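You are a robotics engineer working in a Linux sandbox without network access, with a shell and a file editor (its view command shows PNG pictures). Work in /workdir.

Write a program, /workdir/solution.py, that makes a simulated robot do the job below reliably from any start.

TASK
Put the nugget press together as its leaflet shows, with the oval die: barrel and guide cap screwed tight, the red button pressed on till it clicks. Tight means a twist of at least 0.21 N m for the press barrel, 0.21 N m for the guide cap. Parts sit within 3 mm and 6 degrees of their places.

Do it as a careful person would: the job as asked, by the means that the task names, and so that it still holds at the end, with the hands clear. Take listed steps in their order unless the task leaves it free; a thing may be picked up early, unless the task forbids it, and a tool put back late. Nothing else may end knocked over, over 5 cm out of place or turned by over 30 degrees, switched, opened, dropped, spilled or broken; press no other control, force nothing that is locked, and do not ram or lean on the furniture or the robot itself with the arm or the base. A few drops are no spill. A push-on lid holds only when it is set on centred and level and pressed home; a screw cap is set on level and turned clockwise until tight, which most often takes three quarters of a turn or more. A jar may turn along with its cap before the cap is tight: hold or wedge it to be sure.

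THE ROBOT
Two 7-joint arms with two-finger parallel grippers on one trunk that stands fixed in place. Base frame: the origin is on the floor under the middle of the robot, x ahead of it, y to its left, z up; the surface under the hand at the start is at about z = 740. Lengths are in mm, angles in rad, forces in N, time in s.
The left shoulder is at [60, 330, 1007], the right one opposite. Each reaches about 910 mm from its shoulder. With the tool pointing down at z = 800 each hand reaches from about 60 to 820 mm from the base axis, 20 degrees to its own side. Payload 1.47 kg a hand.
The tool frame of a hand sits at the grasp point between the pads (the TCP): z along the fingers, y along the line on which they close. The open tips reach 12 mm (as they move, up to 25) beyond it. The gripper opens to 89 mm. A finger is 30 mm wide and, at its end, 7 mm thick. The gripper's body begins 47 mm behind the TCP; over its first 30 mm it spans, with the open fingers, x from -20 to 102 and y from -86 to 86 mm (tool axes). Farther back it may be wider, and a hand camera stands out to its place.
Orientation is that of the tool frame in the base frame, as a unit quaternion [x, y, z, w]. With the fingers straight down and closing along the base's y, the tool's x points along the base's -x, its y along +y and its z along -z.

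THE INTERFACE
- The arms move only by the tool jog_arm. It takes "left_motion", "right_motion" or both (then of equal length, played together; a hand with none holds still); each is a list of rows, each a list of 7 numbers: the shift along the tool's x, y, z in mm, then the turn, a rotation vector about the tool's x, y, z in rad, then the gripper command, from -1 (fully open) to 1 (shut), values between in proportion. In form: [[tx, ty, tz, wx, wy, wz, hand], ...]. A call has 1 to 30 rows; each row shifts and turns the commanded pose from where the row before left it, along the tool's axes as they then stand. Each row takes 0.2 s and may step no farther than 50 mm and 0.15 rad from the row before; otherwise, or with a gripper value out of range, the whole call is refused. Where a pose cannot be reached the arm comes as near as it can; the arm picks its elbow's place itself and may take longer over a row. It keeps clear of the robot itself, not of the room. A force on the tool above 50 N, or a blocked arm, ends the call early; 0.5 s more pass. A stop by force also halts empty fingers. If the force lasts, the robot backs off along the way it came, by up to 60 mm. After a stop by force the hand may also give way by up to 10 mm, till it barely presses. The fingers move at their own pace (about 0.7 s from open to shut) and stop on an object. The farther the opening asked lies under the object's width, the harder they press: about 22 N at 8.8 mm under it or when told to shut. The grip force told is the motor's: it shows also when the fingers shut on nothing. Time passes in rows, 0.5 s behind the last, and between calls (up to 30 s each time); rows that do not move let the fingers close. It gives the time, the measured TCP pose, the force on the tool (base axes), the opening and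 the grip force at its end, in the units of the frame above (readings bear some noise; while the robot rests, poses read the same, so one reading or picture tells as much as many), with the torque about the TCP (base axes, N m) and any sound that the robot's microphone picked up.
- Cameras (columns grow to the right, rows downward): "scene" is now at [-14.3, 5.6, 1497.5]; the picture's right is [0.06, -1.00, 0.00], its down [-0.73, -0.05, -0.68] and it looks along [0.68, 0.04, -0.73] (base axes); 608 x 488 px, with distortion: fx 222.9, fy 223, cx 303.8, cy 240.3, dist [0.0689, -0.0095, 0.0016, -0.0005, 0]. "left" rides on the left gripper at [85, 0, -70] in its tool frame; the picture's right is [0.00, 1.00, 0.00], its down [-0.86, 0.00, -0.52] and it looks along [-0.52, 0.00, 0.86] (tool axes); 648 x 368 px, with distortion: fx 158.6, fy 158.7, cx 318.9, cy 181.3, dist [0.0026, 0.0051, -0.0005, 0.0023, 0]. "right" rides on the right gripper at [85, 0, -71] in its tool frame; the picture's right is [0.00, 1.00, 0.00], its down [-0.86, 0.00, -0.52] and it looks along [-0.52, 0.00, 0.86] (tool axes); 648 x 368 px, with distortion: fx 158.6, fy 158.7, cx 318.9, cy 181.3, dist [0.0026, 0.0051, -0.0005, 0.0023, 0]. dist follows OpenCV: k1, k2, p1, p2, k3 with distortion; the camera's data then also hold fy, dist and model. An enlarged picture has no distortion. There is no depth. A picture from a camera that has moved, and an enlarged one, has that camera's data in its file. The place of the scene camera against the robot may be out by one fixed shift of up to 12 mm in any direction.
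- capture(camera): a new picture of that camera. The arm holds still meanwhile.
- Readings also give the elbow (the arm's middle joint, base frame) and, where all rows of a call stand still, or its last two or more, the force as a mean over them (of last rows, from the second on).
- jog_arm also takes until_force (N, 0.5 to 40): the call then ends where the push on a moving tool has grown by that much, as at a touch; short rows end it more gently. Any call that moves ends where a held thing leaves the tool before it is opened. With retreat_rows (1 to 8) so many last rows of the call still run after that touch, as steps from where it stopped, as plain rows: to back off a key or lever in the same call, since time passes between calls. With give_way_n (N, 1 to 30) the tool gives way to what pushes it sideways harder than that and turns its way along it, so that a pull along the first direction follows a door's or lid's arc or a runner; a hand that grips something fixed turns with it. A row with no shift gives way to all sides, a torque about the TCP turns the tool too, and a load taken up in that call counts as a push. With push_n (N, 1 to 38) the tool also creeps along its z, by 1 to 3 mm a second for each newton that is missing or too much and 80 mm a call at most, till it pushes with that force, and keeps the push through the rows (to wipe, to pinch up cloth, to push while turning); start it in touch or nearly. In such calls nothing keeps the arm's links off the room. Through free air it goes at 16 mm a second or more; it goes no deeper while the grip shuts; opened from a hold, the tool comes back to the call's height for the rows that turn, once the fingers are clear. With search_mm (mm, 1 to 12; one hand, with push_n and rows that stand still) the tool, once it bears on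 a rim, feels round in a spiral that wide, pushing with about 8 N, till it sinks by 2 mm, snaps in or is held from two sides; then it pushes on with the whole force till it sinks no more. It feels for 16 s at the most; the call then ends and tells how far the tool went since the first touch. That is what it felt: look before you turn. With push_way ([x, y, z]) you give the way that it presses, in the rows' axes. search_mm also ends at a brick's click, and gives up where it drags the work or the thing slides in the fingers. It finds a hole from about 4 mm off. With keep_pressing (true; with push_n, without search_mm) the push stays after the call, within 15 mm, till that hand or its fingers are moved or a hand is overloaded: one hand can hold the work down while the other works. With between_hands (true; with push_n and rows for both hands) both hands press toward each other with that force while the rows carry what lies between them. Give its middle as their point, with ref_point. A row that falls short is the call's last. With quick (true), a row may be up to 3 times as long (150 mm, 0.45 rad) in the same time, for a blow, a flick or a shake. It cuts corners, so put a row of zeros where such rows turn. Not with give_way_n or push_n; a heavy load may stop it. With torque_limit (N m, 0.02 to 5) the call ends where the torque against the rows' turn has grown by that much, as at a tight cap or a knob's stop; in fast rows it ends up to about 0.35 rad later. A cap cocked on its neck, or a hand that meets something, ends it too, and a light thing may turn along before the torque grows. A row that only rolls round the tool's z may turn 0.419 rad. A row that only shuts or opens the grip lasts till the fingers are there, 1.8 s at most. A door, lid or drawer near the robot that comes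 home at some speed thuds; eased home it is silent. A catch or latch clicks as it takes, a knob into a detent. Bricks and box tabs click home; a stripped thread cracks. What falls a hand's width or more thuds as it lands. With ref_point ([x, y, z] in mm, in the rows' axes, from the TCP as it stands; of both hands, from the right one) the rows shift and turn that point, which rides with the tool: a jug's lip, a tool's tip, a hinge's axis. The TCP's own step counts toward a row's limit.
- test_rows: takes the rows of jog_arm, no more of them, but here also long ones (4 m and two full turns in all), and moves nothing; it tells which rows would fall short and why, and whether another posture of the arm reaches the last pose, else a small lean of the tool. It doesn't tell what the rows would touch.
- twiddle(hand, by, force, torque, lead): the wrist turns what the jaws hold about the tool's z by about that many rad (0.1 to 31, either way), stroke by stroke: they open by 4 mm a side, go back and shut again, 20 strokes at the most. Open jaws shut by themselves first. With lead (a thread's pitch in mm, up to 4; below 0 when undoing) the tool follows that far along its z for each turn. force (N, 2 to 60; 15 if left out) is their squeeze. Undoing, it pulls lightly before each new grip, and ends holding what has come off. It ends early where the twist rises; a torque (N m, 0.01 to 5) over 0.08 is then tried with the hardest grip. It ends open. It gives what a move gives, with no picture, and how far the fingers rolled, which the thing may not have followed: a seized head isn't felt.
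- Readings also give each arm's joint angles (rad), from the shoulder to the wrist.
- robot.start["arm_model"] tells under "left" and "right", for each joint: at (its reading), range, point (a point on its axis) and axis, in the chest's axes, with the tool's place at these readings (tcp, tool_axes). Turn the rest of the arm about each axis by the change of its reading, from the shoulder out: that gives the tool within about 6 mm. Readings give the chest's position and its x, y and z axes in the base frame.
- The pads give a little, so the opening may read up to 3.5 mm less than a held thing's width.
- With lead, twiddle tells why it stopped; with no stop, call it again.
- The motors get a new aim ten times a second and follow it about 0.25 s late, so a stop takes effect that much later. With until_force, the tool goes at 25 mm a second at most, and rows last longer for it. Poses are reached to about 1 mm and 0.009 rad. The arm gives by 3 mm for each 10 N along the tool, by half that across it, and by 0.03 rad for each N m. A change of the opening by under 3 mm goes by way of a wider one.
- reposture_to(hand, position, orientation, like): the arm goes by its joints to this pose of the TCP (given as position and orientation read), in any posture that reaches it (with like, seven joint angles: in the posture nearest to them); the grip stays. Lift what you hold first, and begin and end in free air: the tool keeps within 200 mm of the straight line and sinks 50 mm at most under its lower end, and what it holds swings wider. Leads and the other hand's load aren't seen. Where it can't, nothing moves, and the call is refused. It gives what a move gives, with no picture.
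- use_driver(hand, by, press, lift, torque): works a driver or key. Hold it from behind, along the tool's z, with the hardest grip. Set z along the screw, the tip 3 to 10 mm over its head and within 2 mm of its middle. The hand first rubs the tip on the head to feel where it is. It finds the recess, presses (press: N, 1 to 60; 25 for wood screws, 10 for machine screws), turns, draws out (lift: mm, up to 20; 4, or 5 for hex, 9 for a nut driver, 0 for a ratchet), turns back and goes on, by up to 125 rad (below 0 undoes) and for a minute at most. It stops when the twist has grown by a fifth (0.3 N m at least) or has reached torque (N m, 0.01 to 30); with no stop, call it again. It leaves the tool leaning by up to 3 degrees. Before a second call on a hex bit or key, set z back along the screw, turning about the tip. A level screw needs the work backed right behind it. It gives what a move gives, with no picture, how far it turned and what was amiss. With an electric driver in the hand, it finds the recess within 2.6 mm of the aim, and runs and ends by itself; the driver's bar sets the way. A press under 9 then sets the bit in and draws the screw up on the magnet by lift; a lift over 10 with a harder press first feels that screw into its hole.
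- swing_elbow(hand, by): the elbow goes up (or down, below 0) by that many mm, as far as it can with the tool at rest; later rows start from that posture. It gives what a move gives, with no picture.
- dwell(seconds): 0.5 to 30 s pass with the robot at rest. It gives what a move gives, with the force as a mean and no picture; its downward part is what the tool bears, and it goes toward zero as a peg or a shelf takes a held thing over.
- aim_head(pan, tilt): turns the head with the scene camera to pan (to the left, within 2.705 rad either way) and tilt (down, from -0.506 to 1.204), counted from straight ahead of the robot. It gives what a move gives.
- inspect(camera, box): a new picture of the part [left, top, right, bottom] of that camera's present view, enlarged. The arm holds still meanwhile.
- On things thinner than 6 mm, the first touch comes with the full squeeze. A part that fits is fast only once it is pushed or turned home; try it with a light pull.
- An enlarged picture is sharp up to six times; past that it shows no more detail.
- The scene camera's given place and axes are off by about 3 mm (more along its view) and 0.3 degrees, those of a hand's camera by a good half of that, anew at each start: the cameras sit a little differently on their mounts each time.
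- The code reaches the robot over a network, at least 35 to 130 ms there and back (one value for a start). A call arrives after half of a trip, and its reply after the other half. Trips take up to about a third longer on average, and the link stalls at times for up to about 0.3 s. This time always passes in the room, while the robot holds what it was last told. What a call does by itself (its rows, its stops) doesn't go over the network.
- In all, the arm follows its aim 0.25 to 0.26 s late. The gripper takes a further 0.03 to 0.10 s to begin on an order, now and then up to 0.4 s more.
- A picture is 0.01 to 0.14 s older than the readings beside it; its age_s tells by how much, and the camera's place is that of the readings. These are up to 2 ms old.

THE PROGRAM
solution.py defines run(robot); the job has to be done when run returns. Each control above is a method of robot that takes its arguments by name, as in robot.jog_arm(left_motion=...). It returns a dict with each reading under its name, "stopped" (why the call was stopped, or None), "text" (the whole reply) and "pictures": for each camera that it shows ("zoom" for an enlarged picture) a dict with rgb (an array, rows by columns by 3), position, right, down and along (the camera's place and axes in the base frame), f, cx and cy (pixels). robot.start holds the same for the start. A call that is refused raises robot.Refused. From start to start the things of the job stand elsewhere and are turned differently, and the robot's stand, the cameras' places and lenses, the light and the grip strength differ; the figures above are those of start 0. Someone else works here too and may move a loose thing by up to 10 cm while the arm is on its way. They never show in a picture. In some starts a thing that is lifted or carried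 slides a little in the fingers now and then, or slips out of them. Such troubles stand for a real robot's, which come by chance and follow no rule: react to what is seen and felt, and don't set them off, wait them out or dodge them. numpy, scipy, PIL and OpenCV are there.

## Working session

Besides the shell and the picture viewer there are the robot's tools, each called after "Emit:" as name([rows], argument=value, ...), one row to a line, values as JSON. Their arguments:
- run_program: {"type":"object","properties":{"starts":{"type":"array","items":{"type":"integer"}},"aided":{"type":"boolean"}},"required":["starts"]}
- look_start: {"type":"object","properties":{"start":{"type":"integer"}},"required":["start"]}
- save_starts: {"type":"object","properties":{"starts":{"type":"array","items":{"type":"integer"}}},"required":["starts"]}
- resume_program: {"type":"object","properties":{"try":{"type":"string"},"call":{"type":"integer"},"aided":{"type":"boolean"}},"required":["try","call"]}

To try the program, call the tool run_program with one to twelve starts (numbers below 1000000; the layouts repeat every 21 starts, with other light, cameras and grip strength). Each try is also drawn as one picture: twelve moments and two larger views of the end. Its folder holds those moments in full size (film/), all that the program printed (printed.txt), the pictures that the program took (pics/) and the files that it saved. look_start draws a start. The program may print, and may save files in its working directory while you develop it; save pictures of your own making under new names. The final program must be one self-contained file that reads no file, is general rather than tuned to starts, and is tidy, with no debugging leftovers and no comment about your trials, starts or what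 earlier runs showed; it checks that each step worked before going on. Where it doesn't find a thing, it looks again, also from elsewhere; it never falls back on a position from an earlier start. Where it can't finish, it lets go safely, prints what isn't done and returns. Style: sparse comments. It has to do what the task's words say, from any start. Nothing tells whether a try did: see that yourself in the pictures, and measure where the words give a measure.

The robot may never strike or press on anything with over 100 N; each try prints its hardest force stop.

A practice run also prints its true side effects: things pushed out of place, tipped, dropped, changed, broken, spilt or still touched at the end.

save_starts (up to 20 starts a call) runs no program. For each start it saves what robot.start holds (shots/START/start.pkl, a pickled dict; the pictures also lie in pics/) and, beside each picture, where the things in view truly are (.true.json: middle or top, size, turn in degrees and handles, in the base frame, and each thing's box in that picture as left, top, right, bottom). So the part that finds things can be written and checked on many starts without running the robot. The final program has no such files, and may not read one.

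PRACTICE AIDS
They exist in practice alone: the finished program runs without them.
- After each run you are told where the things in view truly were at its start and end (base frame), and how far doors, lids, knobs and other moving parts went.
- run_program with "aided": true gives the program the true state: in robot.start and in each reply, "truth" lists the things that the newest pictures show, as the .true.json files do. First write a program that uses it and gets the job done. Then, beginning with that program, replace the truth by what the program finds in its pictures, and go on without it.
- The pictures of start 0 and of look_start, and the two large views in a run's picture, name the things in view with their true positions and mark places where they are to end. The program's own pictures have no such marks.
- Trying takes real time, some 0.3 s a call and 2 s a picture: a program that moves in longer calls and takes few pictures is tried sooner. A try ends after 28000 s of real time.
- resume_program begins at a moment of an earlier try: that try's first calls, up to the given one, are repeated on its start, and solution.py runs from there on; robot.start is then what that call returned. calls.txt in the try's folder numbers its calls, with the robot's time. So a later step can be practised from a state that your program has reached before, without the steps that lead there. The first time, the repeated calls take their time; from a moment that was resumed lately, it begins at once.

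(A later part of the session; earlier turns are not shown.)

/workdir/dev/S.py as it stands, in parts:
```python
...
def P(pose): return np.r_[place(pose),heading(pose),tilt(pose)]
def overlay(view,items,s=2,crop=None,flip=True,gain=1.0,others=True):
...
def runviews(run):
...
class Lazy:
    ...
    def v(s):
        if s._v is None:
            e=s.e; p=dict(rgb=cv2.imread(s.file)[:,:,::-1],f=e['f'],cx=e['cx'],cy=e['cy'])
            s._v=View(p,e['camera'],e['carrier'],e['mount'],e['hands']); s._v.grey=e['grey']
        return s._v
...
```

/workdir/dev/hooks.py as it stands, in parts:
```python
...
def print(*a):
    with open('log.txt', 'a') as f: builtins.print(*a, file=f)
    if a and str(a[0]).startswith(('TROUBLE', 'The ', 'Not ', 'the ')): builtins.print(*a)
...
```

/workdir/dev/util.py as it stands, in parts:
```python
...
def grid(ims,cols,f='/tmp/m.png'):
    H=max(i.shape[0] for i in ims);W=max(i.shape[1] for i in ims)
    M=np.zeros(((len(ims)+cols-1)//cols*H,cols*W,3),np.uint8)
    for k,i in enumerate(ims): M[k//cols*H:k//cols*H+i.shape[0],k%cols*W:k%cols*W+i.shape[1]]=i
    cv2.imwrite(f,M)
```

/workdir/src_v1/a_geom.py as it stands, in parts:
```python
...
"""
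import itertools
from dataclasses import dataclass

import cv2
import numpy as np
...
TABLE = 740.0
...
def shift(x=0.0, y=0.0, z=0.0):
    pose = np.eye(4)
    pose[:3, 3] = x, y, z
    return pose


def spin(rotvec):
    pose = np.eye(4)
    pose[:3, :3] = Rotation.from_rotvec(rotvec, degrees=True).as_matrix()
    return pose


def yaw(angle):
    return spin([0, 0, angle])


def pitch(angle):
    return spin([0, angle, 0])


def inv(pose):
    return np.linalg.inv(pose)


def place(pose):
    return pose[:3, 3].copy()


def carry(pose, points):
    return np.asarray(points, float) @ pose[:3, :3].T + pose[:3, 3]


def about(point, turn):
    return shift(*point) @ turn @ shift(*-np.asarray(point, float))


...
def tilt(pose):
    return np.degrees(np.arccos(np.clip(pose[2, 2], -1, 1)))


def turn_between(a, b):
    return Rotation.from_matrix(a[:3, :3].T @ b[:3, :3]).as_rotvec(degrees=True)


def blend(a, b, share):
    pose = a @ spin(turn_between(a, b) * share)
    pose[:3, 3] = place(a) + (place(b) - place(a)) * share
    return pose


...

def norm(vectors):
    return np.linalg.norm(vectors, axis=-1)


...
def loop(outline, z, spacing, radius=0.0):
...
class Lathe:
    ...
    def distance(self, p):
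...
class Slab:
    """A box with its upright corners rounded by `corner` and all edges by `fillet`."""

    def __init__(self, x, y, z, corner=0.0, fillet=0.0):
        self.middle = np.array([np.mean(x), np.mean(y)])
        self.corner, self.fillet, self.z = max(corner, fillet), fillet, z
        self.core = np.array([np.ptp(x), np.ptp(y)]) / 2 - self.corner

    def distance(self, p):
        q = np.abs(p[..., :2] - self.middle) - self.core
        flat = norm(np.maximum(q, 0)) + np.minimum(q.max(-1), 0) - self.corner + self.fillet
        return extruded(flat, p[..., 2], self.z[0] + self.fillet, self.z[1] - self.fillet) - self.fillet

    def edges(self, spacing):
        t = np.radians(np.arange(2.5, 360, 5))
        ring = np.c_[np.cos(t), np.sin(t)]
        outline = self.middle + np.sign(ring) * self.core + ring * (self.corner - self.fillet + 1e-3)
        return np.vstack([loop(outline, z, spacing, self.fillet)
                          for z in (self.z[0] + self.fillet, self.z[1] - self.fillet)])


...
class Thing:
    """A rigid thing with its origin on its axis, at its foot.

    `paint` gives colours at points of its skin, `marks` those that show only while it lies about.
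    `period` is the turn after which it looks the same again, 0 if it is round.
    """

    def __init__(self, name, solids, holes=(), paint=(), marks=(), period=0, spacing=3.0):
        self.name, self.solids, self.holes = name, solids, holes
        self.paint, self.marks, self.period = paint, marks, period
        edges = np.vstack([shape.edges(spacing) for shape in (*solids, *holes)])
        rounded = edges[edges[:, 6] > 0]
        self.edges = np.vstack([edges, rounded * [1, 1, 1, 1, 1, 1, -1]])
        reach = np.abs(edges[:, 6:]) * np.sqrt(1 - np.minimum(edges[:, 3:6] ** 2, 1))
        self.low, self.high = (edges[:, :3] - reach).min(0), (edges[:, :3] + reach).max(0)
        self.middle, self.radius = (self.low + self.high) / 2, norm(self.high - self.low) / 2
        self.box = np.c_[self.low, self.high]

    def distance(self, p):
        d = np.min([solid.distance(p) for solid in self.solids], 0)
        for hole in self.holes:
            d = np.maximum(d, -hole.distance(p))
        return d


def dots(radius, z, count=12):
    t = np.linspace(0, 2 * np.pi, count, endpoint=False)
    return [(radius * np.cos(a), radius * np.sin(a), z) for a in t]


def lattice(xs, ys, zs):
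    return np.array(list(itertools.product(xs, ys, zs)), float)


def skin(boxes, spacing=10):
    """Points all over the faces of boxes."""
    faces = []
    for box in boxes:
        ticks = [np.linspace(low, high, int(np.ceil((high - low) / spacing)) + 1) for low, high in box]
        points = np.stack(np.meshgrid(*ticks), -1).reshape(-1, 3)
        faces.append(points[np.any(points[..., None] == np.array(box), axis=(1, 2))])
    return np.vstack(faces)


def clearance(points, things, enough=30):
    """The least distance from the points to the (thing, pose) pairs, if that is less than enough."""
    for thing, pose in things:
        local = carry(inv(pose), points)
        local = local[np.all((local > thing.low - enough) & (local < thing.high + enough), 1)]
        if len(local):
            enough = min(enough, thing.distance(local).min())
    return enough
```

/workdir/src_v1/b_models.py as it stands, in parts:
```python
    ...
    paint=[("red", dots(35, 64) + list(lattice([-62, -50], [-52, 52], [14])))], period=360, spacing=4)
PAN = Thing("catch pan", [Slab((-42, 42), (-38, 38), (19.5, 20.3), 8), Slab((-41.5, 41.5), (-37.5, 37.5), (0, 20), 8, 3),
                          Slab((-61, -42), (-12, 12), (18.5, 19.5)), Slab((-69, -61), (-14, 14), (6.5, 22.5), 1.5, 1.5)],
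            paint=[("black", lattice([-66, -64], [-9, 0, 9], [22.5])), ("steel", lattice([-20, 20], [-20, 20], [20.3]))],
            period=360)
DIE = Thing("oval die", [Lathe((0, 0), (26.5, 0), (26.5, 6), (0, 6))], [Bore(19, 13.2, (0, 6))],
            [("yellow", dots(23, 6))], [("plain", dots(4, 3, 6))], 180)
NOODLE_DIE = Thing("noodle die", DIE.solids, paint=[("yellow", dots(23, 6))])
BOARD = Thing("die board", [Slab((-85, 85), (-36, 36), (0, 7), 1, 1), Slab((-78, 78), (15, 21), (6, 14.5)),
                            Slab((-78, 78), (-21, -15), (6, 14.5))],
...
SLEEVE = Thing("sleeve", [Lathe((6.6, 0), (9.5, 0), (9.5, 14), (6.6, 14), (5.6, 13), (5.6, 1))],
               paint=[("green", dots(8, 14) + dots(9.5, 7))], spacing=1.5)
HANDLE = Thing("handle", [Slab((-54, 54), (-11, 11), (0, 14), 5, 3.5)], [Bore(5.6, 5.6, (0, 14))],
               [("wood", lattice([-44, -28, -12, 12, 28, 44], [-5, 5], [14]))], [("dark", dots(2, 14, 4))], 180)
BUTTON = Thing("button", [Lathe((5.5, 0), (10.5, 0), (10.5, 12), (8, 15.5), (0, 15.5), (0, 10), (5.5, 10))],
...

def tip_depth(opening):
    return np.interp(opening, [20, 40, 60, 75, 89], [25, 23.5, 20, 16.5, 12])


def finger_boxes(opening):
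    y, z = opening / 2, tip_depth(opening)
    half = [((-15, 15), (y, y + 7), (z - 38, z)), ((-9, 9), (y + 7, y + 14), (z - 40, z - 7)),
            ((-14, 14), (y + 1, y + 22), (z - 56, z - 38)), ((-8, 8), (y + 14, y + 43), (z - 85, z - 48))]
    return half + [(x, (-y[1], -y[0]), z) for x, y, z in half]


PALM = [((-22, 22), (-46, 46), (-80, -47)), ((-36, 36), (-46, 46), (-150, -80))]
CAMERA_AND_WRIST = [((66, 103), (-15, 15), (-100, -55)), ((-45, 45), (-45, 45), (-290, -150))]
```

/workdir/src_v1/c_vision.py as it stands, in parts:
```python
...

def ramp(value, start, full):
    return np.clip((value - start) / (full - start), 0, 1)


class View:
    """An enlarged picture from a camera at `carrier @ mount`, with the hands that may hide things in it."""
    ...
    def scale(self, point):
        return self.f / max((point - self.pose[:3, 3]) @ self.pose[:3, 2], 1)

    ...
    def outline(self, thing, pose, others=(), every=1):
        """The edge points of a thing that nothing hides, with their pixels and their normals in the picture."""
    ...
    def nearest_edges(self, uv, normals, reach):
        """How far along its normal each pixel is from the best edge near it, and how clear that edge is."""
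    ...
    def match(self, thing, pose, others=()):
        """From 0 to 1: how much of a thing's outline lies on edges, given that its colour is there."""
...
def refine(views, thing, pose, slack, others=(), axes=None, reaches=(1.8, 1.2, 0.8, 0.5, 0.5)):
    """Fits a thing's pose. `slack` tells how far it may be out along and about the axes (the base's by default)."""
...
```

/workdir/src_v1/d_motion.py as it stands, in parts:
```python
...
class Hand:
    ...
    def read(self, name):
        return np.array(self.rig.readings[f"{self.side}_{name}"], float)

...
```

```bash
cd /workdir; grep -h -A1 "  check" runs/016*/log.txt runs/017*/log.txt | grep -v "^--" | paste - - | sed 's/  */ /g' | sort -k14,15 | cut -c1-170
```

```text
 check [0.47, 0.59] [723.7 -70. 753.7 -0.1 1. ]	 true catch pan [710.0, -70.0, 765.0] -90.0 0 [754.0, 777.0]
 check [0.42, 0.57] [723.6 129.5 753.3 -0.2 1. ]	 true catch pan [710.0, 130.0, 765.0] -90.0 0 [754.0, 777.0]
 check [0.61, 0.75] [722.9 29.9 796.5 -3.9 0. ]	 true press barrel [723.0, 30.0, 829.0] -105.0 0 [796.0, 862.0]
 check [0.25, 0.0] [722.8 31. 753.9 0.3 0.7]	 true catch pan [702.0, 31.0, 765.0] -90.0 0 [754.0, 777.0]
 check [0.32, 0.63] [723.3 30.3 753.7 0.1 1.4]	 true catch pan [710.0, 30.0, 765.0] -90.0 0 [754.0, 777.0]
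 check [0.38, 0.63] [723.5 80.1 753.6 -0.1 1.2]	 true catch pan [710.0, 81.0, 765.0] -90.0 0 [754.0, 777.0]
 check [0.41, 0.57] [723. 30.9 753.9 0.4 1.9]	 true catch pan [711.0, 31.0, 765.0] -90.0 0 [754.0, 777.0]
 check [0.52, 0.58] [723.9 -70.3 753.3 -0. 0.5]	 true catch pan [710.0, -71.0, 765.0] -90.0 0 [754.0, 777.0]
 check [0.48, 0.88] [722.6 129.6 790.4 -91. 1.8]	 true oval die [723.0, 129.0, 793.0] -92.0 0 [790.0, 796.0]
 check [0.78, 0.85] [723. -69.9 790.5 -91.9 0.5]	 true oval die [723.0, -70.0, 793.0] -92.0 0 [790.0, 796.0]
 check [0.89, 0.61] [722.9 80.7 790.2 -92.9 0.6]	 true oval die [723.0, 81.0, 793.0] -92.0 0 [790.0, 796.0]
 check [0.74, 0.81] [723.2 29.8 789.9 -92.5 0.4]	 true oval die [723.0, 30.0, 793.0] -93.0 0 [790.0, 796.0]
 check [0.82, 0.86] [722.9 -70. 790.3 -93.8 0.1]	 true oval die [723.0, -70.0, 793.0] -93.0 0 [790.0, 796.0]
 check [0.88, 0.6] [722.8 30.9 790.7 86.7 0.3]	 true oval die [723.0, 31.0, 793.0] -93.0 0 [790.0, 796.0]
 check [0.88, 0.79] [723. 30.5 790.2 -93.5 0.4]	 true oval die [723.0, 31.0, 793.0] -93.0 0 [790.0, 796.0]
 check [0.64, 0.67] [723.2 80.4 796.7 -39.9 0.2]	 true press barrel [723.0, 80.0, 829.0] -109.0 0 [796.0, 862.0]
 check [0.59, 0.74] [723. 30.4 796.5 -10.5 0.1]	 true press barrel [723.0, 30.0, 829.0] -91.0 0 [796.0, 862.0]
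 check [0.55, 0.74] [722.8 -69.5 796.6 18.5 0.1]	 true press barrel [723.0, -70.0, 829.0] 128.0 0 [796.0, 862.0]
 check [0.48, 0.64] [722.9 130.1 796.3 -8.4 0.3]	 true press barrel [723.0, 130.0, 829.0] 35.0 0 [796.0, 862.0]
 check [0.53, 0.77] [723.2 -69.8 796.5 -13.5 0.2]	 true press barrel [723.0, -70.0, 829.0] 36.0 0 [796.0, 862.0]
 check [0.57, 0.71] [723. 30.1 796.7 -21.2 0.2]	 true press barrel [723.0, 30.0, 829.0] 67.0 0 [796.0, 862.0]
 check [0.73, 0.7] [723. 30.6 796.1 -0. 0.1]	 true press piston [723.0, 31.0, 857.0] -113.0 0 [796.0, 918.0]
 check [0.7, 0.38] [723.4 79.5 796. 0. 0.2]	 true press piston [723.0, 80.0, 857.0] -118.0 0 [796.0, 918.0]
 check [0.75, 0.68] [722.4 -69.9 796.5 -0. 0.2]	 true press piston [723.0, -70.0, 857.0] -170.0 0 [796.0, 918.0]
 check [0.66, 0.62] [722.7 129.7 796.1 0. 0.2]	 true press piston [723.0, 130.0, 857.0] -30.0 0 [796.0, 918.0]
 check [0.74, 0.46] [723.2 -69.5 796.3 0.2 0.1]	 true press piston [723.0, -69.0, 857.0] -79.0 0 [796.0, 918.0]
 check [0.65, 0.44] [723.3 29.9 795.7 -0.1 0.1]	 true press piston [723.0, 30.0, 857.0] 147.0 0 [796.0, 918.0]
 check [0.58, 0.63] [722.4 30.3 796. -0.1 0.2]	 true press piston [722.0, 30.0, 857.0] 16.0 0 [796.0, 918.0]
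 check [0.73, 0.64] [723.1 30.1 853.4 -1.3 0.2]	 true guide cap [723.0, 30.0, 866.0] -114.0 0 [853.0, 879.0]
 check [0.73, 0.53] [722.9 -69.5 853.8 11.1 0.2]	 true guide cap [723.0, -70.0, 866.0] -171.0 0 [853.0, 879.0]
 check [0.64, 0.55] [722.9 80.2 853.6 29.5 0.2]	 true guide cap [723.0, 80.0, 866.0] -56.0 0 [853.0, 879.0]
 check [0.77, 0.65] [723. -69.7 853.9 9.9 0.2]	 true guide cap [723.0, -70.0, 866.0] -85.0 0 [853.0, 879.0]
 check [0.75, 0.53] [722.9 30.2 853.2 -1.7 0.1]	 true guide cap [723.0, 30.0, 866.0] -99.0 0 [853.0, 879.0]
 check [0.72, 0.57] [722.6 130.1 853.5 15.8 0.2]	 true guide cap [723.0, 130.0, 866.0] 106.0 0 [853.0, 879.0]
 check [0.79, 0.77] [722.9 30.3 853.6 -3.1 0.1]	 true guide cap [723.0, 30.0, 866.0] 169.0 0 [853.0, 879.0]
 check [0.78, 0.71] [722.8 30.5 879.7 0.1 0.6]	 true portion sleeve [723.0, 31.0, 886.0] -1.0 0 [879.0, 893.0]
 check [0.81, 0.85] [723. 80.3 879.4 0.4 0.3]	 true portion sleeve [723.0, 80.0, 886.0] -109.0 0 [879.0, 893.0]
 check [0.84, 0.83] [722.9 -69.9 879.5 0.2 0.1]	 true portion sleeve [723.0, -70.0, 886.0] -129.0 0 [879.0, 893.0]
 check [0.81, 0.84] [722.3 30.9 879.7 0.6 0.2]	 true portion sleeve [723.0, 31.0, 886.0] 103.0 0 [879.0, 893.0]
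 check [0.82, 0.84] [722.6 -69.3 879.7 0.1 0.3]	 true portion sleeve [723.0, -69.0, 886.0] 127.0 0 [879.0, 893.0]
 check [0.78, 0.81] [722.8 30.1 879.9 -19.9 0.1]	 true portion sleeve [723.0, 30.0, 886.0] 157.0 0 [879.0, 893.0]
 check [0.81, 0.82] [723.1 130.3 879.4 -0. 0.1]	 true portion sleeve [723.0, 130.0, 886.0] 55.0 0 [879.0, 893.0]
 check [0.64, 0.5] [723.3 30.1 893.6 89.9 0.6]	 true press handle [723.0, 30.0, 900.0] -90.0 0 [893.0, 907.0]
 check [0.7, 0.6] [723.2 80.2 894.5 -89.9 0.3]	 true press handle [723.0, 80.0, 900.0] -90.0 0 [893.0, 907.0]
 check [0.8, 0.53] [723. 129.8 894. -89.9 0.3]	 true press handle [723.0, 130.0, 900.0] -90.0 0 [893.0, 907.0]
 check [0.8, 0.71] [721.9 30.1 894.2 90.2 3.3]	 true press handle [723.0, 30.0, 900.0] -90.0 0 [893.0, 907.0]
 check [0.71, 0.45] [722.9 30.3 894.3 90.1 0.3]	 true press handle [723.0, 31.0, 900.0] 90.0 0 [893.0, 907.0]
 check [0.77, 0.59] [723. -69.9 894.4 90.1 0.3]	 true press handle [724.0, -70.0, 900.0] 90.0 0 [893.0, 907.0]
 check [0.77, 0.8] [722.8 130. 907.6 0.2 0.4]	 true handle button [723.0, 130.0, 916.0] -17.0 0 [908.0, 924.0]
 check [0.81, 0.78] [723. 30.5 907.5 0.3 0.3]	 true handle button [723.0, 31.0, 916.0] -178.0 0 [908.0, 924.0]
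 check [0.82, 0.78] [723.3 30.1 907.3 0. 0.4]	 true handle button [723.0, 30.0, 916.0] -70.0 0 [908.0, 924.0]
 check [0.84, 0.82] [723.1 -69.6 908.1 -0.1 0.5]	 true handle button [723.0, -70.0, 916.0] -9.0 0 [908.0, 924.0]
 check [0.83, 0.81] [722.6 80.3 907.6 -0. 0.1]	 true handle button [723.0, 81.0, 916.0] 76.0 0 [908.0, 924.0]grep: runs/016*/log.txt: No such file or directory
```

```bash
cd /workdir; cat > /tmp/a.py <<'E'
exec(open('dev/S.py').read())
ims=[]
for run in ('017_start6','017_start3'):
    ls=[l for l in runviews(run) if l.camera!='scene' and 36<l.n<80]
    print([(l.n,l.camera) for l in ls])
    for l in ls[1:6]:
        ims.append(np.ascontiguousarray(np.clip(l.v.rgb[::-1,::-1,::-1]*1.1,0,255).astype(np.uint8)))
grid(ims[:9],3)
E
python /tmp/a.py
```

```text
[(41, 'right'), (45, 'right'), (57, 'right'), (65, 'right'), (76, 'right'), (79, 'right')]
[(41, 'right'), (45, 'right'), (59, 'right'), (70, 'right'), (74, 'right')]
```

View /tmp/m.png

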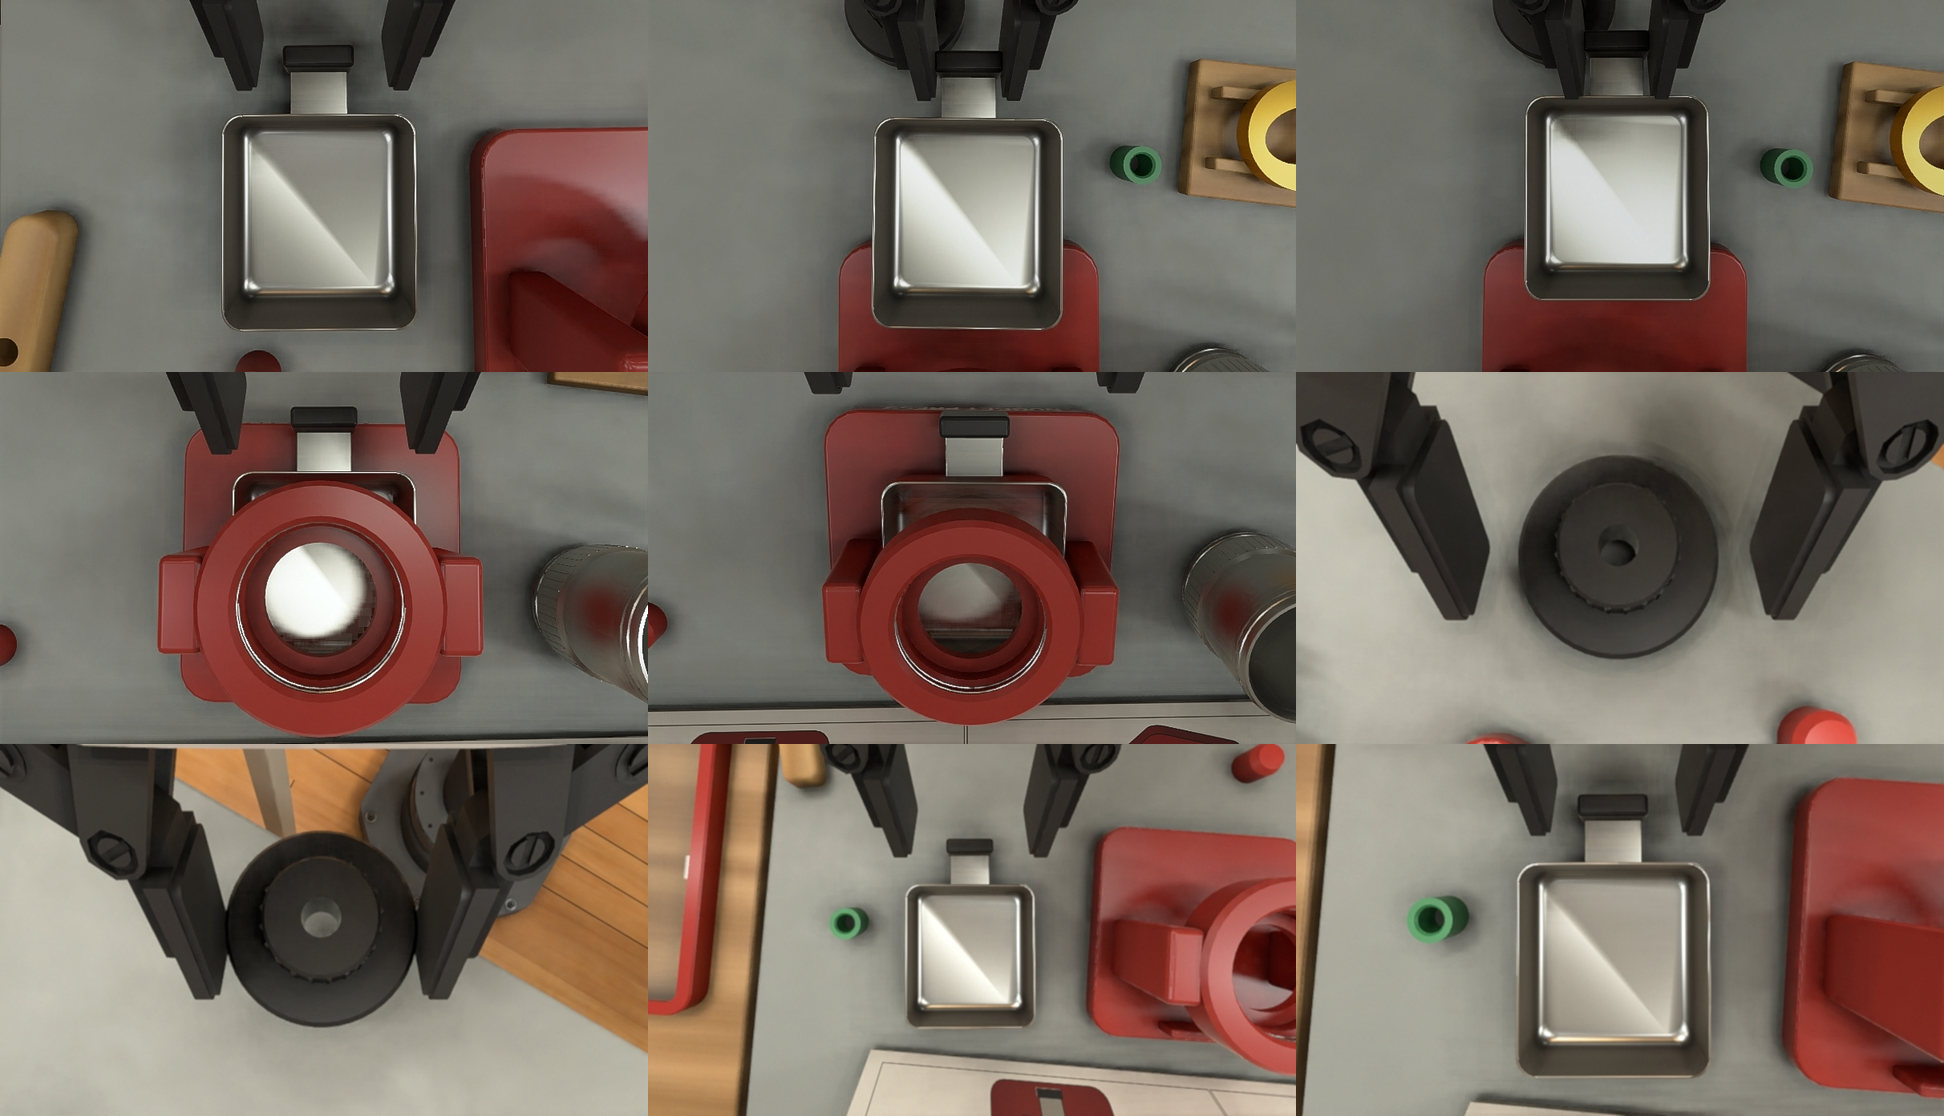

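```bash
cd /workdir; cat > /tmp/a.py <<'E'
exec(open('dev/S.py').read())
items=[]
for st in range(1,9):
    for l in runviews(f'017_start{st}'):
        if l.camera=='scene' or not l.e['truth']: continue
        t=[t for t in l.e['truth'] if t['name']=='catch pan']
        if not t or 'catch pan' not in dict((a.name,b) for a,b in l.things): continue
        t=t[0]
        pose=dict((a.name,b) for a,b in l.things)['catch pan']
        if norm(l.e['point']-carry(pose,PAN.middle))>8: continue
        tp=shift(*t['centre'][:2],t['foot_top_z'][0])@yaw(t['yaw']+90)@shift(13.5)
        if t['tilt']>0: continue
        items.append((l,tp,[(a,b) for a,b in l.things if a is not PAN]))
print(len(items))
import pickle
ims=[]
for l,tp,oth in items[1:40:7]:
    p=refine([l.v],PAN,tp,[1,1,.5,.3,.3,1],oth)
    print(l.n,P(p),P(tp),l.v.match(PAN,p,oth))
    ims.append(overlay(l.v,[(PAN,p)],s=3,crop=(660,700)))
grid(ims,3)
E
python /tmp/a.py
```

```text
42
45 [ 720.26 -241.2   739.56  -13.31    0.03] [ 720.15 -241.04  740.    -13.      0.  ] 0.6507667303085327
92 [724.62  30.54 753.99  -0.45   0.01] [724.5  31.  754.    0.    0. ] 0.6466439366340637
72 [ 734.24 -213.59  739.31   -1.76    0.06] [ 734.49 -213.47  740.     -2.      0.  ] 0.6371659636497498
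97 [706.39  -0.11 740.04   3.72   0.28] [706.47  -0.06 740.     4.     0.  ] 0.5165089964866638
65 [618.54  30.07 755.14   0.85   0.13] [618.5   30.24 755.     1.     0.  ] 0.6445772051811218
95 [723.65  81.   754.13   0.17   0.02] [723.5  81.  754.    0.    0. ] 0.6520494818687439
```

View /tmp/m.png

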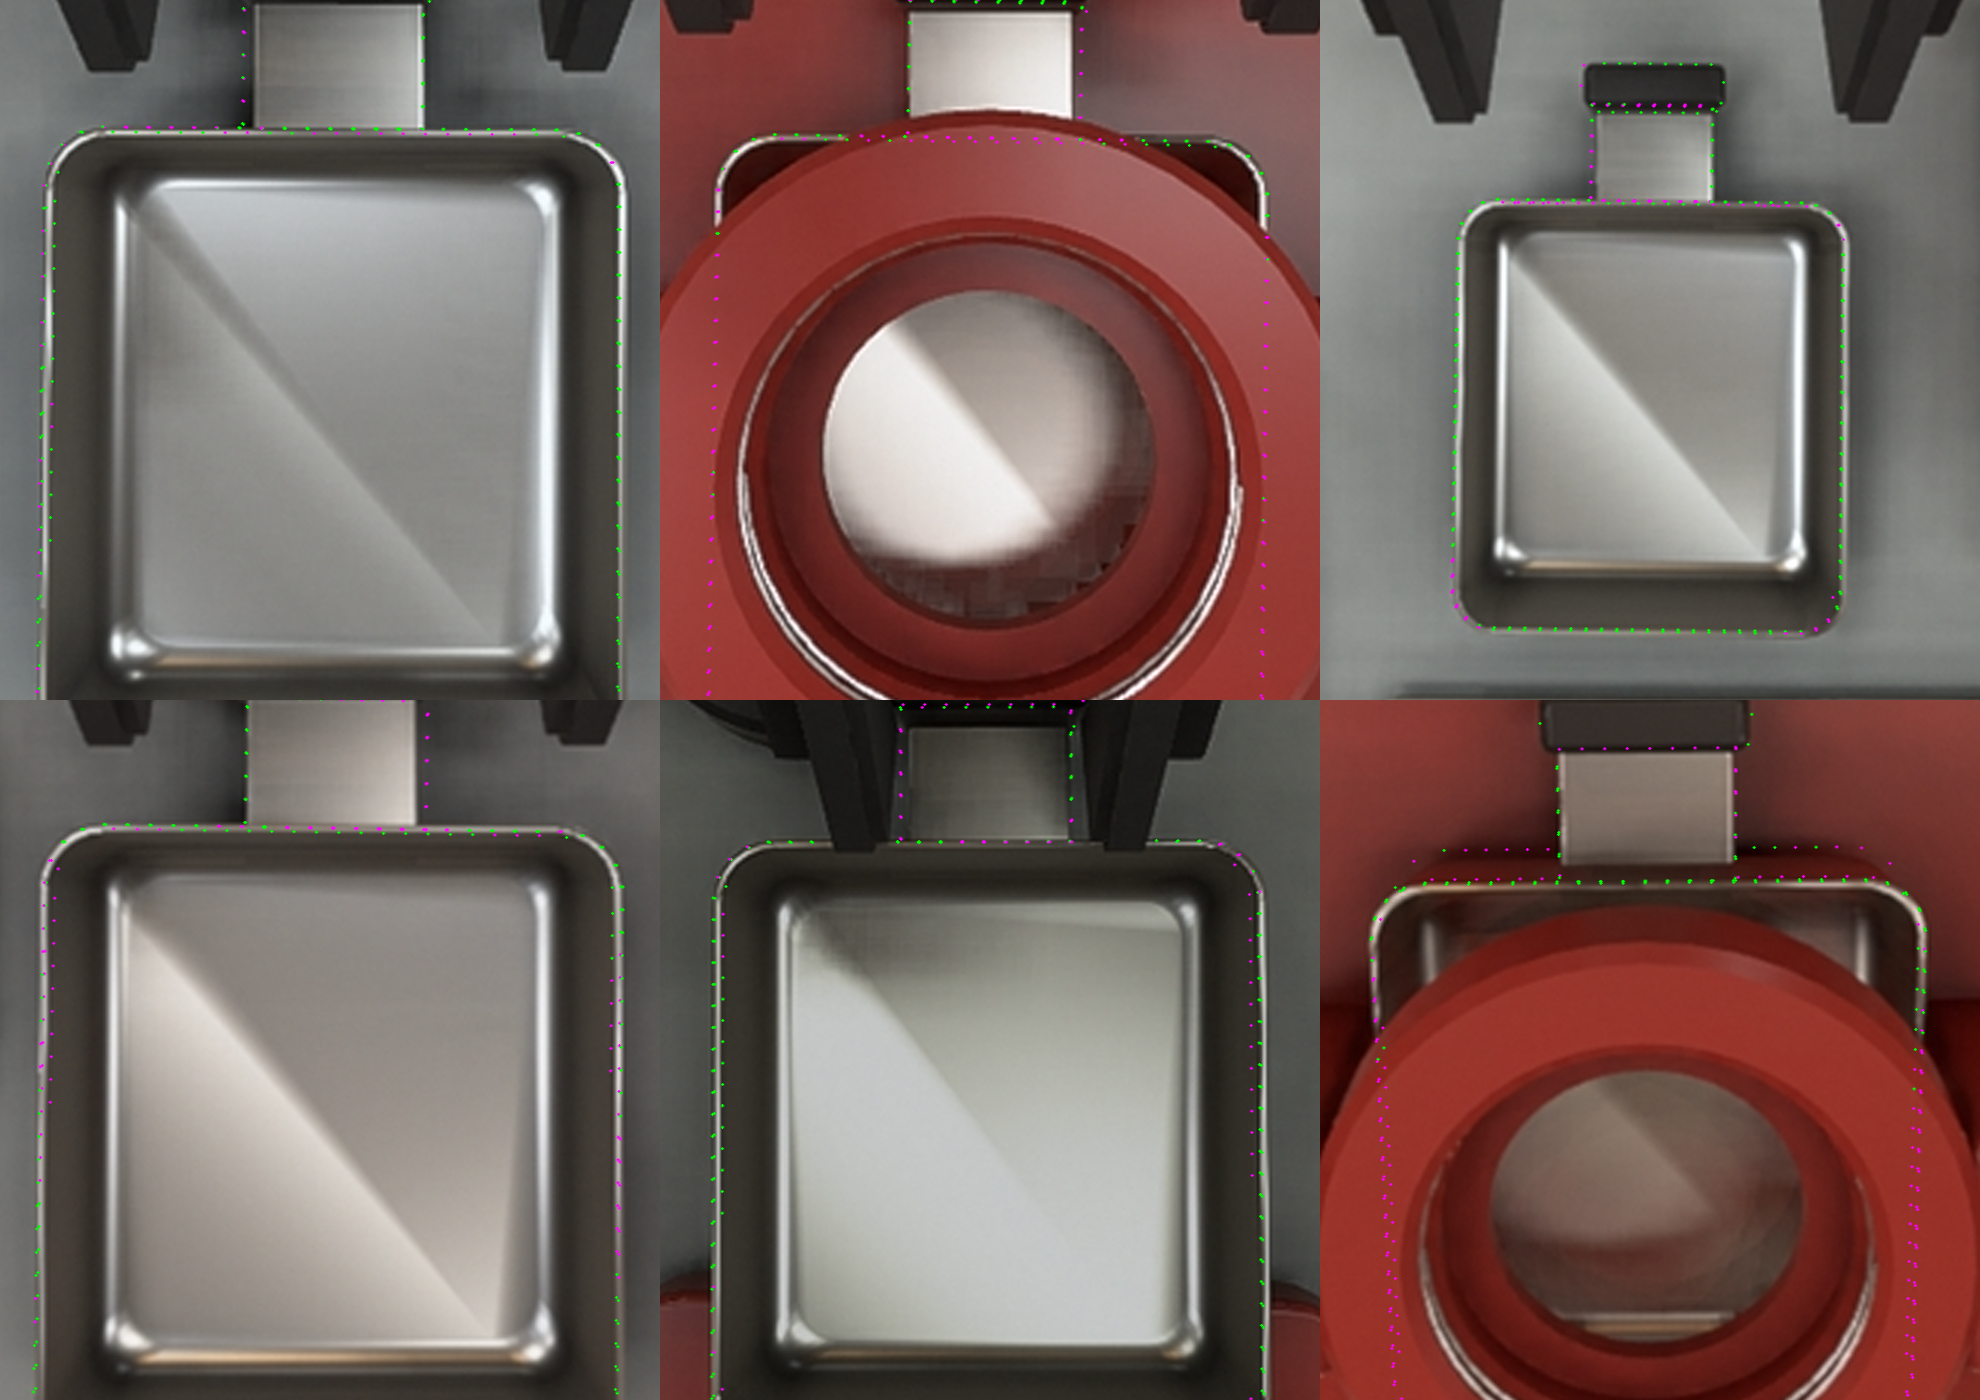

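```bash
cd /workdir; python - <<'E'
import re
s=open('src/a_geom.py').read()
s=s.replace('''    """A box with its upright corners rounded by `corner` and all edges by `fillet`."""

    def __init__(self, x, y, z, corner=0.0, fillet=0.0):
        self.middle = np.array([np.mean(x), np.mean(y)])
''','''    """A box with its upright corners rounded by `corner` and all edges by `fillet`; its foot or top may be faint."""

    def __init__(self, x, y, z, corner=0.0, fillet=0.0, faint=()):
        self.middle, self.faint = np.array([np.mean(x), np.mean(y)]), faint
''')
s=s.replace('''        return np.vstack([loop(outline, z, spacing, self.fillet)
                          for z in (self.z[0] + self.fillet, self.z[1] - self.fillet)])''','''        levels = self.z[0] + self.fillet, self.z[1] - self.fillet
        return np.vstack([loop(outline, z, spacing, self.fillet) for i, z in enumerate(levels) if i not in self.faint])''')
open('src/a_geom.py','w').write(s)
E
cat > /tmp/a.py <<'E'
exec(open('dev/S.py').read())
items=[]
for st in range(1,9):
    for l in runviews(f'017_start{st}'):
        if l.camera=='scene' or not l.e['truth']: continue
        t=[t for t in l.e['truth'] if t['name']=='catch pan']
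        if not t or 'catch pan' not in dict((a.name,b) for a,b in l.things): continue
        t=t[0]
        pose=dict((a.name,b) for a,b in l.things)['catch pan']
        if norm(l.e['point']-carry(pose,PAN.middle))>8: continue
        tp=shift(*t['centre'][:2],t['foot_top_z'][0])@yaw(t['yaw']+90)@shift(13.5)
        if t['tilt']>0: continue
        items.append([l,tp,[(a,b) for a,b in l.things if a is not PAN],tp])
items=items[::2]
par=dict(a=42,b=38,h=20.3,c=8,w=1.0,fa=38,fb=34,fz=2,fc=4,tw=11,tz=15,x0=-69,x1=-61,ty=14,z0=6.5,z1=22.5,tf=1.5)
def mk(p):
    g=type('g',(),p)
    return Thing("catch pan",[Slab((-g.a,g.a),(-g.b,g.b),(0,g.h),g.c),Slab((g.x1,-g.a),(-g.tw,g.tw),(g.tz-1,g.tz),faint=(0,)),Slab((g.x0,g.x1),(-g.ty,g.ty),(g.z0,g.z1),g.tf,g.tf)],
      [Slab((-g.a+g.w,g.a-g.w),(-g.b+g.w,g.b-g.w),(0.5,g.h),g.c-g.w,faint=(0,)),Slab((-g.fa,g.fa),(-g.fb,g.fb),(g.fz,9),g.fc,faint=(1,))],period=360)
def sc(th):
    s=0
    for l,p,oth,_ in items:
        v=l.v; pts,uv,n=v.outline(th,p,oth); k=v.scale(pts.mean(0))
        miss,clear=v.nearest_edges(uv,n,max(1.0*k,1.5))
        s+=np.sum(clear*np.exp(-(miss/k/0.45)**2))/(len(pts)+10)
    return s/len(items)
for it in range(3):
    for k in ['fa','fb','tw','tz','w','a','b','h','fz','fc','c','x0','x1','ty','z1']:
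        ds=[-2,-1.5,-1,-.5,0,.5,1,1.5,2] if it==0 and k in('fa','fb','tz','fz','fc') else [-.5,-.25,0,.25,.5]
        r=[sc(mk({**par,k:par[k]+d})) for d in ds]
        par[k]+=ds[int(np.argmax(r))]
    th=mk(par)
    for i in items: i[1]=refine([i[0].v],th,i[3],[.5,.5,.3,.2,.2,.5],i[2])
    print(par,sc(th),np.mean([place(inv(i[3])@i[1]) for i in items],0),flush=True)
print([round(i[0].v.match(th,i[1],i[2]),2) for i in items])
E
time python /tmp/a.py
```

```text
{'a': 42, 'b': 37.75, 'h': 20.55, 'c': 8.5, 'w': 1.0, 'fa': 36, 'fb': 33.5, 'fz': 2, 'fc': 3.5, 'tw': 11.5, 'tz': 15, 'x0': -68.75, 'x1': -61.25, 'ty': 13.5, 'z0': 6.5, 'z1': 22.5, 'tf': 1.5} 0.6161881916767169 [ 0.04 -0.03  0.06]
{'a': 42, 'b': 37.75, 'h': 20.55, 'c': 8.5, 'w': 1.0, 'fa': 35.5, 'fb': 33.5, 'fz': 2.25, 'fc': 3.75, 'tw': 11.5, 'tz': 15.5, 'x0': -68.75, 'x1': -61.5, 'ty': 13.75, 'z0': 6.5, 'z1': 23.0, 'tf': 1.5} 0.6627828467422763 [ 0.06 -0.03  0.09]
{'a': 42, 'b': 37.75, 'h': 20.8, 'c': 8.5, 'w': 1.0, 'fa': 35.5, 'fb': 33.5, 'fz': 2.25, 'fc': 3.75, 'tw': 11.5, 'tz': 15.5, 'x0': -68.75, 'x1': -61.5, 'ty': 13.75, 'z0': 6.5, 'z1': 23.0, 'tf': 1.5} 0.6682649928258501 [ 0.05 -0.02  0.04]
[0.7, 0.78, 0.63, 0.69, 0.69, 0.64, 0.76, 0.54, 0.72, 0.74, 0.56, 0.71, 0.68, 0.69, 0.77, 0.74, 0.73, 0.8, 0.57, 0.69, 0.7]
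real	2m49.100s
user	2m47.868s
sys	0m0.292s
```

```bash
cd /workdir; python - <<'E'
s=open('src/a_geom.py').read()
s=s.replace('''import itertools
from dataclasses import dataclass
''','''import itertools
from dataclasses import dataclass, replace
from functools import cache, cached_property
''')
s=s.replace('''def spin(rotvec):
    pose = np.eye(4)
    pose[:3, :3] = Rotation.from_rotvec(rotvec, degrees=True).as_matrix()
    return pose
''','''def spin(rotvec):
    pose = np.tile(np.eye(4), (*np.shape(rotvec)[:-1], 1, 1))
    pose[..., :3, :3] = Rotation.from_rotvec(rotvec, degrees=True).as_matrix()
    return pose
''')
s=s.replace('''    return spin([0, 0, angle])''','''    return spin(np.multiply.outer(angle, [0, 0, 1]))''')
s=s.replace('''    return spin([0, angle, 0])''','''    return spin(np.multiply.outer(angle, [0, 1, 0]))''')
s=s.replace('''    return pose[:3, 3].copy()
''','''    return pose[..., :3, 3].copy()
''')
s=s.replace('''    return np.asarray(points, float) @ pose[:3, :3].T + pose[:3, 3]
''','''    """Points moved by a pose, or by each of a stack of poses."""
    origin = place(pose) if pose.ndim == 2 else place(pose)[:, None]
    return np.asarray(points, float) @ pose[..., :3, :3].swapaxes(-1, -2) + origin
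''')
s=s.replace('''np.clip(pose[2, 2], -1, 1)''','''np.clip(pose[..., 2, 2], -1, 1)''')
s=s.replace('''    pose = a @ spin(turn_between(a, b) * share)
    pose[:3, 3] = place(a) + (place(b) - place(a)) * share
''','''    pose = a @ spin(np.multiply.outer(share, turn_between(a, b)))
    pose[..., :3, 3] = place(a) + np.multiply.outer(share, place(b) - place(a))
''')
s=s.replace('''def norm(vectors):''','''def ramp(value, start, full):
    return np.clip((value - start) / (full - start), 0, 1)


def norm(vectors):''')
s=s.replace('''    `period` is the turn after which it looks the same again, 0 if it is round.
    """

    def __init__(self, name, solids, holes=(), paint=(), marks=(), period=0, spacing=3.0):
        self.name, self.solids, self.holes = name, solids, holes
        self.paint, self.marks, self.period = paint, marks, period
''','''    `period` is the turn after which it looks the same again, 0 if it is round; it `flips` if it has no right way up.
    """

    def __init__(self, name, solids, holes=(), paint=(), marks=(), period=0, flips=False, spacing=3.0):
        self.name, self.solids, self.holes, self.spacing = name, solids, holes, spacing
        self.paint, self.marks, self.period, self.flips = paint, marks, period, flips
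''')
s=s.replace('''        self.box = np.c_[self.low, self.high]
''','')
s=s.replace('''            d = np.maximum(d, -hole.distance(p))
        return d
''','''            d = np.maximum(d, -hole.distance(p))
        return d

    @cached_property
    def skin(self):
        """Points all over the surface, in random order, so that the first few stand for all."""
        points = filled(zip(self.low, self.high), self.spacing / 2)
        return np.random.default_rng(0).permutation(points[np.abs(self.distance(points)) < self.spacing / 4])

    def tidy(self, pose):
        """Of the poses that look alike, the one that is the right way up and has its y axis level."""
        if self.flips and tilt(pose) > 90:
            pose = pose @ about(self.middle, pitch(180))
        if not self.period and 3 < tilt(pose) < 177:
            pose = pose @ yaw(np.degrees(np.arctan2(-pose[2, 1], -pose[2, 0])))
        return pose
''')
a=s.index('def lattice'); b=s.index('def clearance')
s=s[:a]+'''def lattice(xs, ys, zs):
    return np.stack(np.meshgrid(xs, ys, zs, indexing="ij"), -1).reshape(-1, 3).astype(float)


def filled(box, spacing):
    return lattice(*(np.linspace(low, high, int(np.ceil((high - low) / spacing)) + 1) for low, high in box))


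def faces(boxes, spacing):
    """Points all over the faces of boxes."""
    blocks = [(filled(box, spacing), np.array(box)) for box in boxes]
    return np.vstack([points[np.any(points[..., None] == box, axis=(1, 2))] for points, box in blocks])


'''+s[b:]
s+='''

class Relief:
    """The heights of the things on the table, on a 2 mm grid, each widened by a margin."""

    def __init__(self, things, margin=0):
        self.heights = np.full((550, 800), TABLE, np.float32)
        for thing, pose in things:
            points = carry(pose, thing.skin)
            np.maximum.at(self.heights, self.cells(points), points[:, 2])
        self.heights = cv2.dilate(self.heights, cv2.getStructuringElement(cv2.MORPH_ELLIPSE, (margin | 1,) * 2))

    @staticmethod
    def cells(points):
        return np.clip(points[..., 0] / 2, 0, 549).astype(int), np.clip(points[..., 1] / 2 + 400, 0, 799).astype(int)

    def under(self, points):
        return self.heights[self.cells(points)]

    def rise(self, points):
        """How far a set of points has to rise to rest on top."""
        return np.max(self.under(points) - points[..., 2], -1)
'''
open('src/a_geom.py','w').write(s)

s=open('src/b_models.py').read()
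a=s.index('PAN = Thing'); b=s.index('DIE = Thing')
s=s[:a]+'''PAN = Thing("catch pan",
            [Slab((-42, 42), (-37.8, 37.8), (0, 20.7), 8.5), Slab((-62, -42), (-11.5, 11.5), (14.5, 15.5), faint=(0,)),
             Slab((-68.8, -61.4), (-13.8, 13.8), (6.5, 23), 1.5, 1.5)],
            [Slab((-41, 41), (-36.8, 36.8), (1, 20.7), 7.5, faint=(0,)),
             Slab((-35.5, 35.5), (-33.5, 33.5), (2.2, 23), 3.7, faint=(1,))],
            [("black", lattice([-66, -64], [-9, 0, 9], [23])),
             ("steel", [*lattice([-20, 20], [-20, 20], [2]), *lattice([-55, -49], [-5, 5], [15.5])])], period=360)
'''+s[b:]
s=s.replace('''[("plain", dots(4, 3, 6))], 180)''','''[("plain", dots(4, 3, 6))], period=180, flips=True)''')
s=s.replace('''paint=[("yellow", dots(23, 6))])''','''paint=DIE.paint, flips=True)''')
s=s.replace('''dots(9.5, 7))], spacing=1.5)''','''dots(9.5, 7))], flips=True, spacing=1.5)''')
s=s.replace('''               [("wood", lattice([-44, -28, -12, 12, 28, 44], [-5, 5], [14]))], [("dark", dots(2, 14, 4))], 180)''',
'''               [("wood", lattice([-44, -28, -12, 12, 28, 44], [-5, 5], [13]))], [("dark", dots(2, 14, 4))],
               period=180, flips=True)''')
s=s.replace('''

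def tip_depth''','''LEAFLET = Thing("leaflet", [Slab((0, 30), (-190, 210), (0, 330))], spacing=16)
NEIGHBOURS = Thing("other kits", [Slab((-260, 130), (-600, -300), (0, 45)), Slab((-260, 130), (275, 600), (0, 45)),
                                  Slab((-260, 130), (385, 600), (0, 105))], spacing=50)


# ---------------------------------------------------------------- the hand

def tip_depth''')
s+='''

@cache
def hand_skin(opening, spacing=10):
    return faces(finger_boxes(opening) + PALM + CAMERA_AND_WRIST, spacing)
'''
open('src/b_models.py','w').write(s)
E
cat src/b_models.py | sed -n 1,30p
```

```text
# ---------------------------------------------------------------- the kit

STAND = Thing("stand", [
    Lathe((21, 46), (41, 46), (43, 48), (43, 62), (41, 64), (30.7, 64), (28.7, 62), (28.7, 55), (27.1, 55),
          (27.1, 50), (21, 50), faint=(0, 6, 7, 8)),
    Slab((-75, 55), (-65, 65), (0, 14), 16, 2),
    Slab((-15, 15), (41, 56), (10, 62), 2, 2), Slab((-15, 15), (-56, -41), (10, 62), 2, 2)],
    paint=[("red", dots(35, 64) + list(lattice([-62, -50], [-52, 52], [14])))], period=360, spacing=4)
PAN = Thing("catch pan",
            [Slab((-42, 42), (-37.8, 37.8), (0, 20.7), 8.5), Slab((-62, -42), (-11.5, 11.5), (14.5, 15.5), faint=(0,)),
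             Slab((-68.8, -61.4), (-13.8, 13.8), (6.5, 23), 1.5, 1.5)],
            [Slab((-41, 41), (-36.8, 36.8), (1, 20.7), 7.5, faint=(0,)),
             Slab((-35.5, 35.5), (-33.5, 33.5), (2.2, 23), 3.7, faint=(1,))],
            [("black", lattice([-66, -64], [-9, 0, 9], [23])),
             ("steel", [*lattice([-20, 20], [-20, 20], [2]), *lattice([-55, -49], [-5, 5], [15.5])])], period=360)
DIE = Thing("oval die", [Lathe((0, 0), (26.5, 0), (26.5, 6), (0, 6))], [Bore(19, 13.2, (0, 6))],
            [("yellow", dots(23, 6))], [("plain", dots(4, 3, 6))], period=180, flips=True)
NOODLE_DIE = Thing("noodle die", DIE.solids, paint=DIE.paint, flips=True)
BOARD = Thing("die board", [Slab((-85, 85), (-36, 36), (0, 7), 1, 1), Slab((-78, 78), (15, 21), (6, 14.5)),
                            Slab((-78, 78), (-21, -15), (6, 14.5))],
              paint=[("wood", lattice([-75, 0, 75], [-30, 30], [7]))], period=180, spacing=6)
BARREL = Thing("barrel", [Lathe((25.5, 0), (27.5, 0), (27.5, 8), (29.5, 10), (29.5, 26), (28, 27.7), (28, 65),
                                (27, 66), (25.5, 66), faint=(2, 3, 6))],
               paint=[("steel", dots(26, 66) + dots(28, 45))])
PISTON = Thing("piston", [Lathe((0, 0), (23, 0), (24, 1), (24, 14), (5, 14), (5, 120), (3.4, 122), (0, 122),
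                                faint=(1,))],
               marks=[("white", dots(17, 14))])
CAP = Thing("guide cap", [Lathe((28.5, 0), (31.3, 0), (31.3, 10.7), (29.6, 12.5), (17, 12.5), (17, 25), (16, 26),
                                (5.5, 26), (5.5, 9), (28.5, 9), faint=(4, 5))],
```

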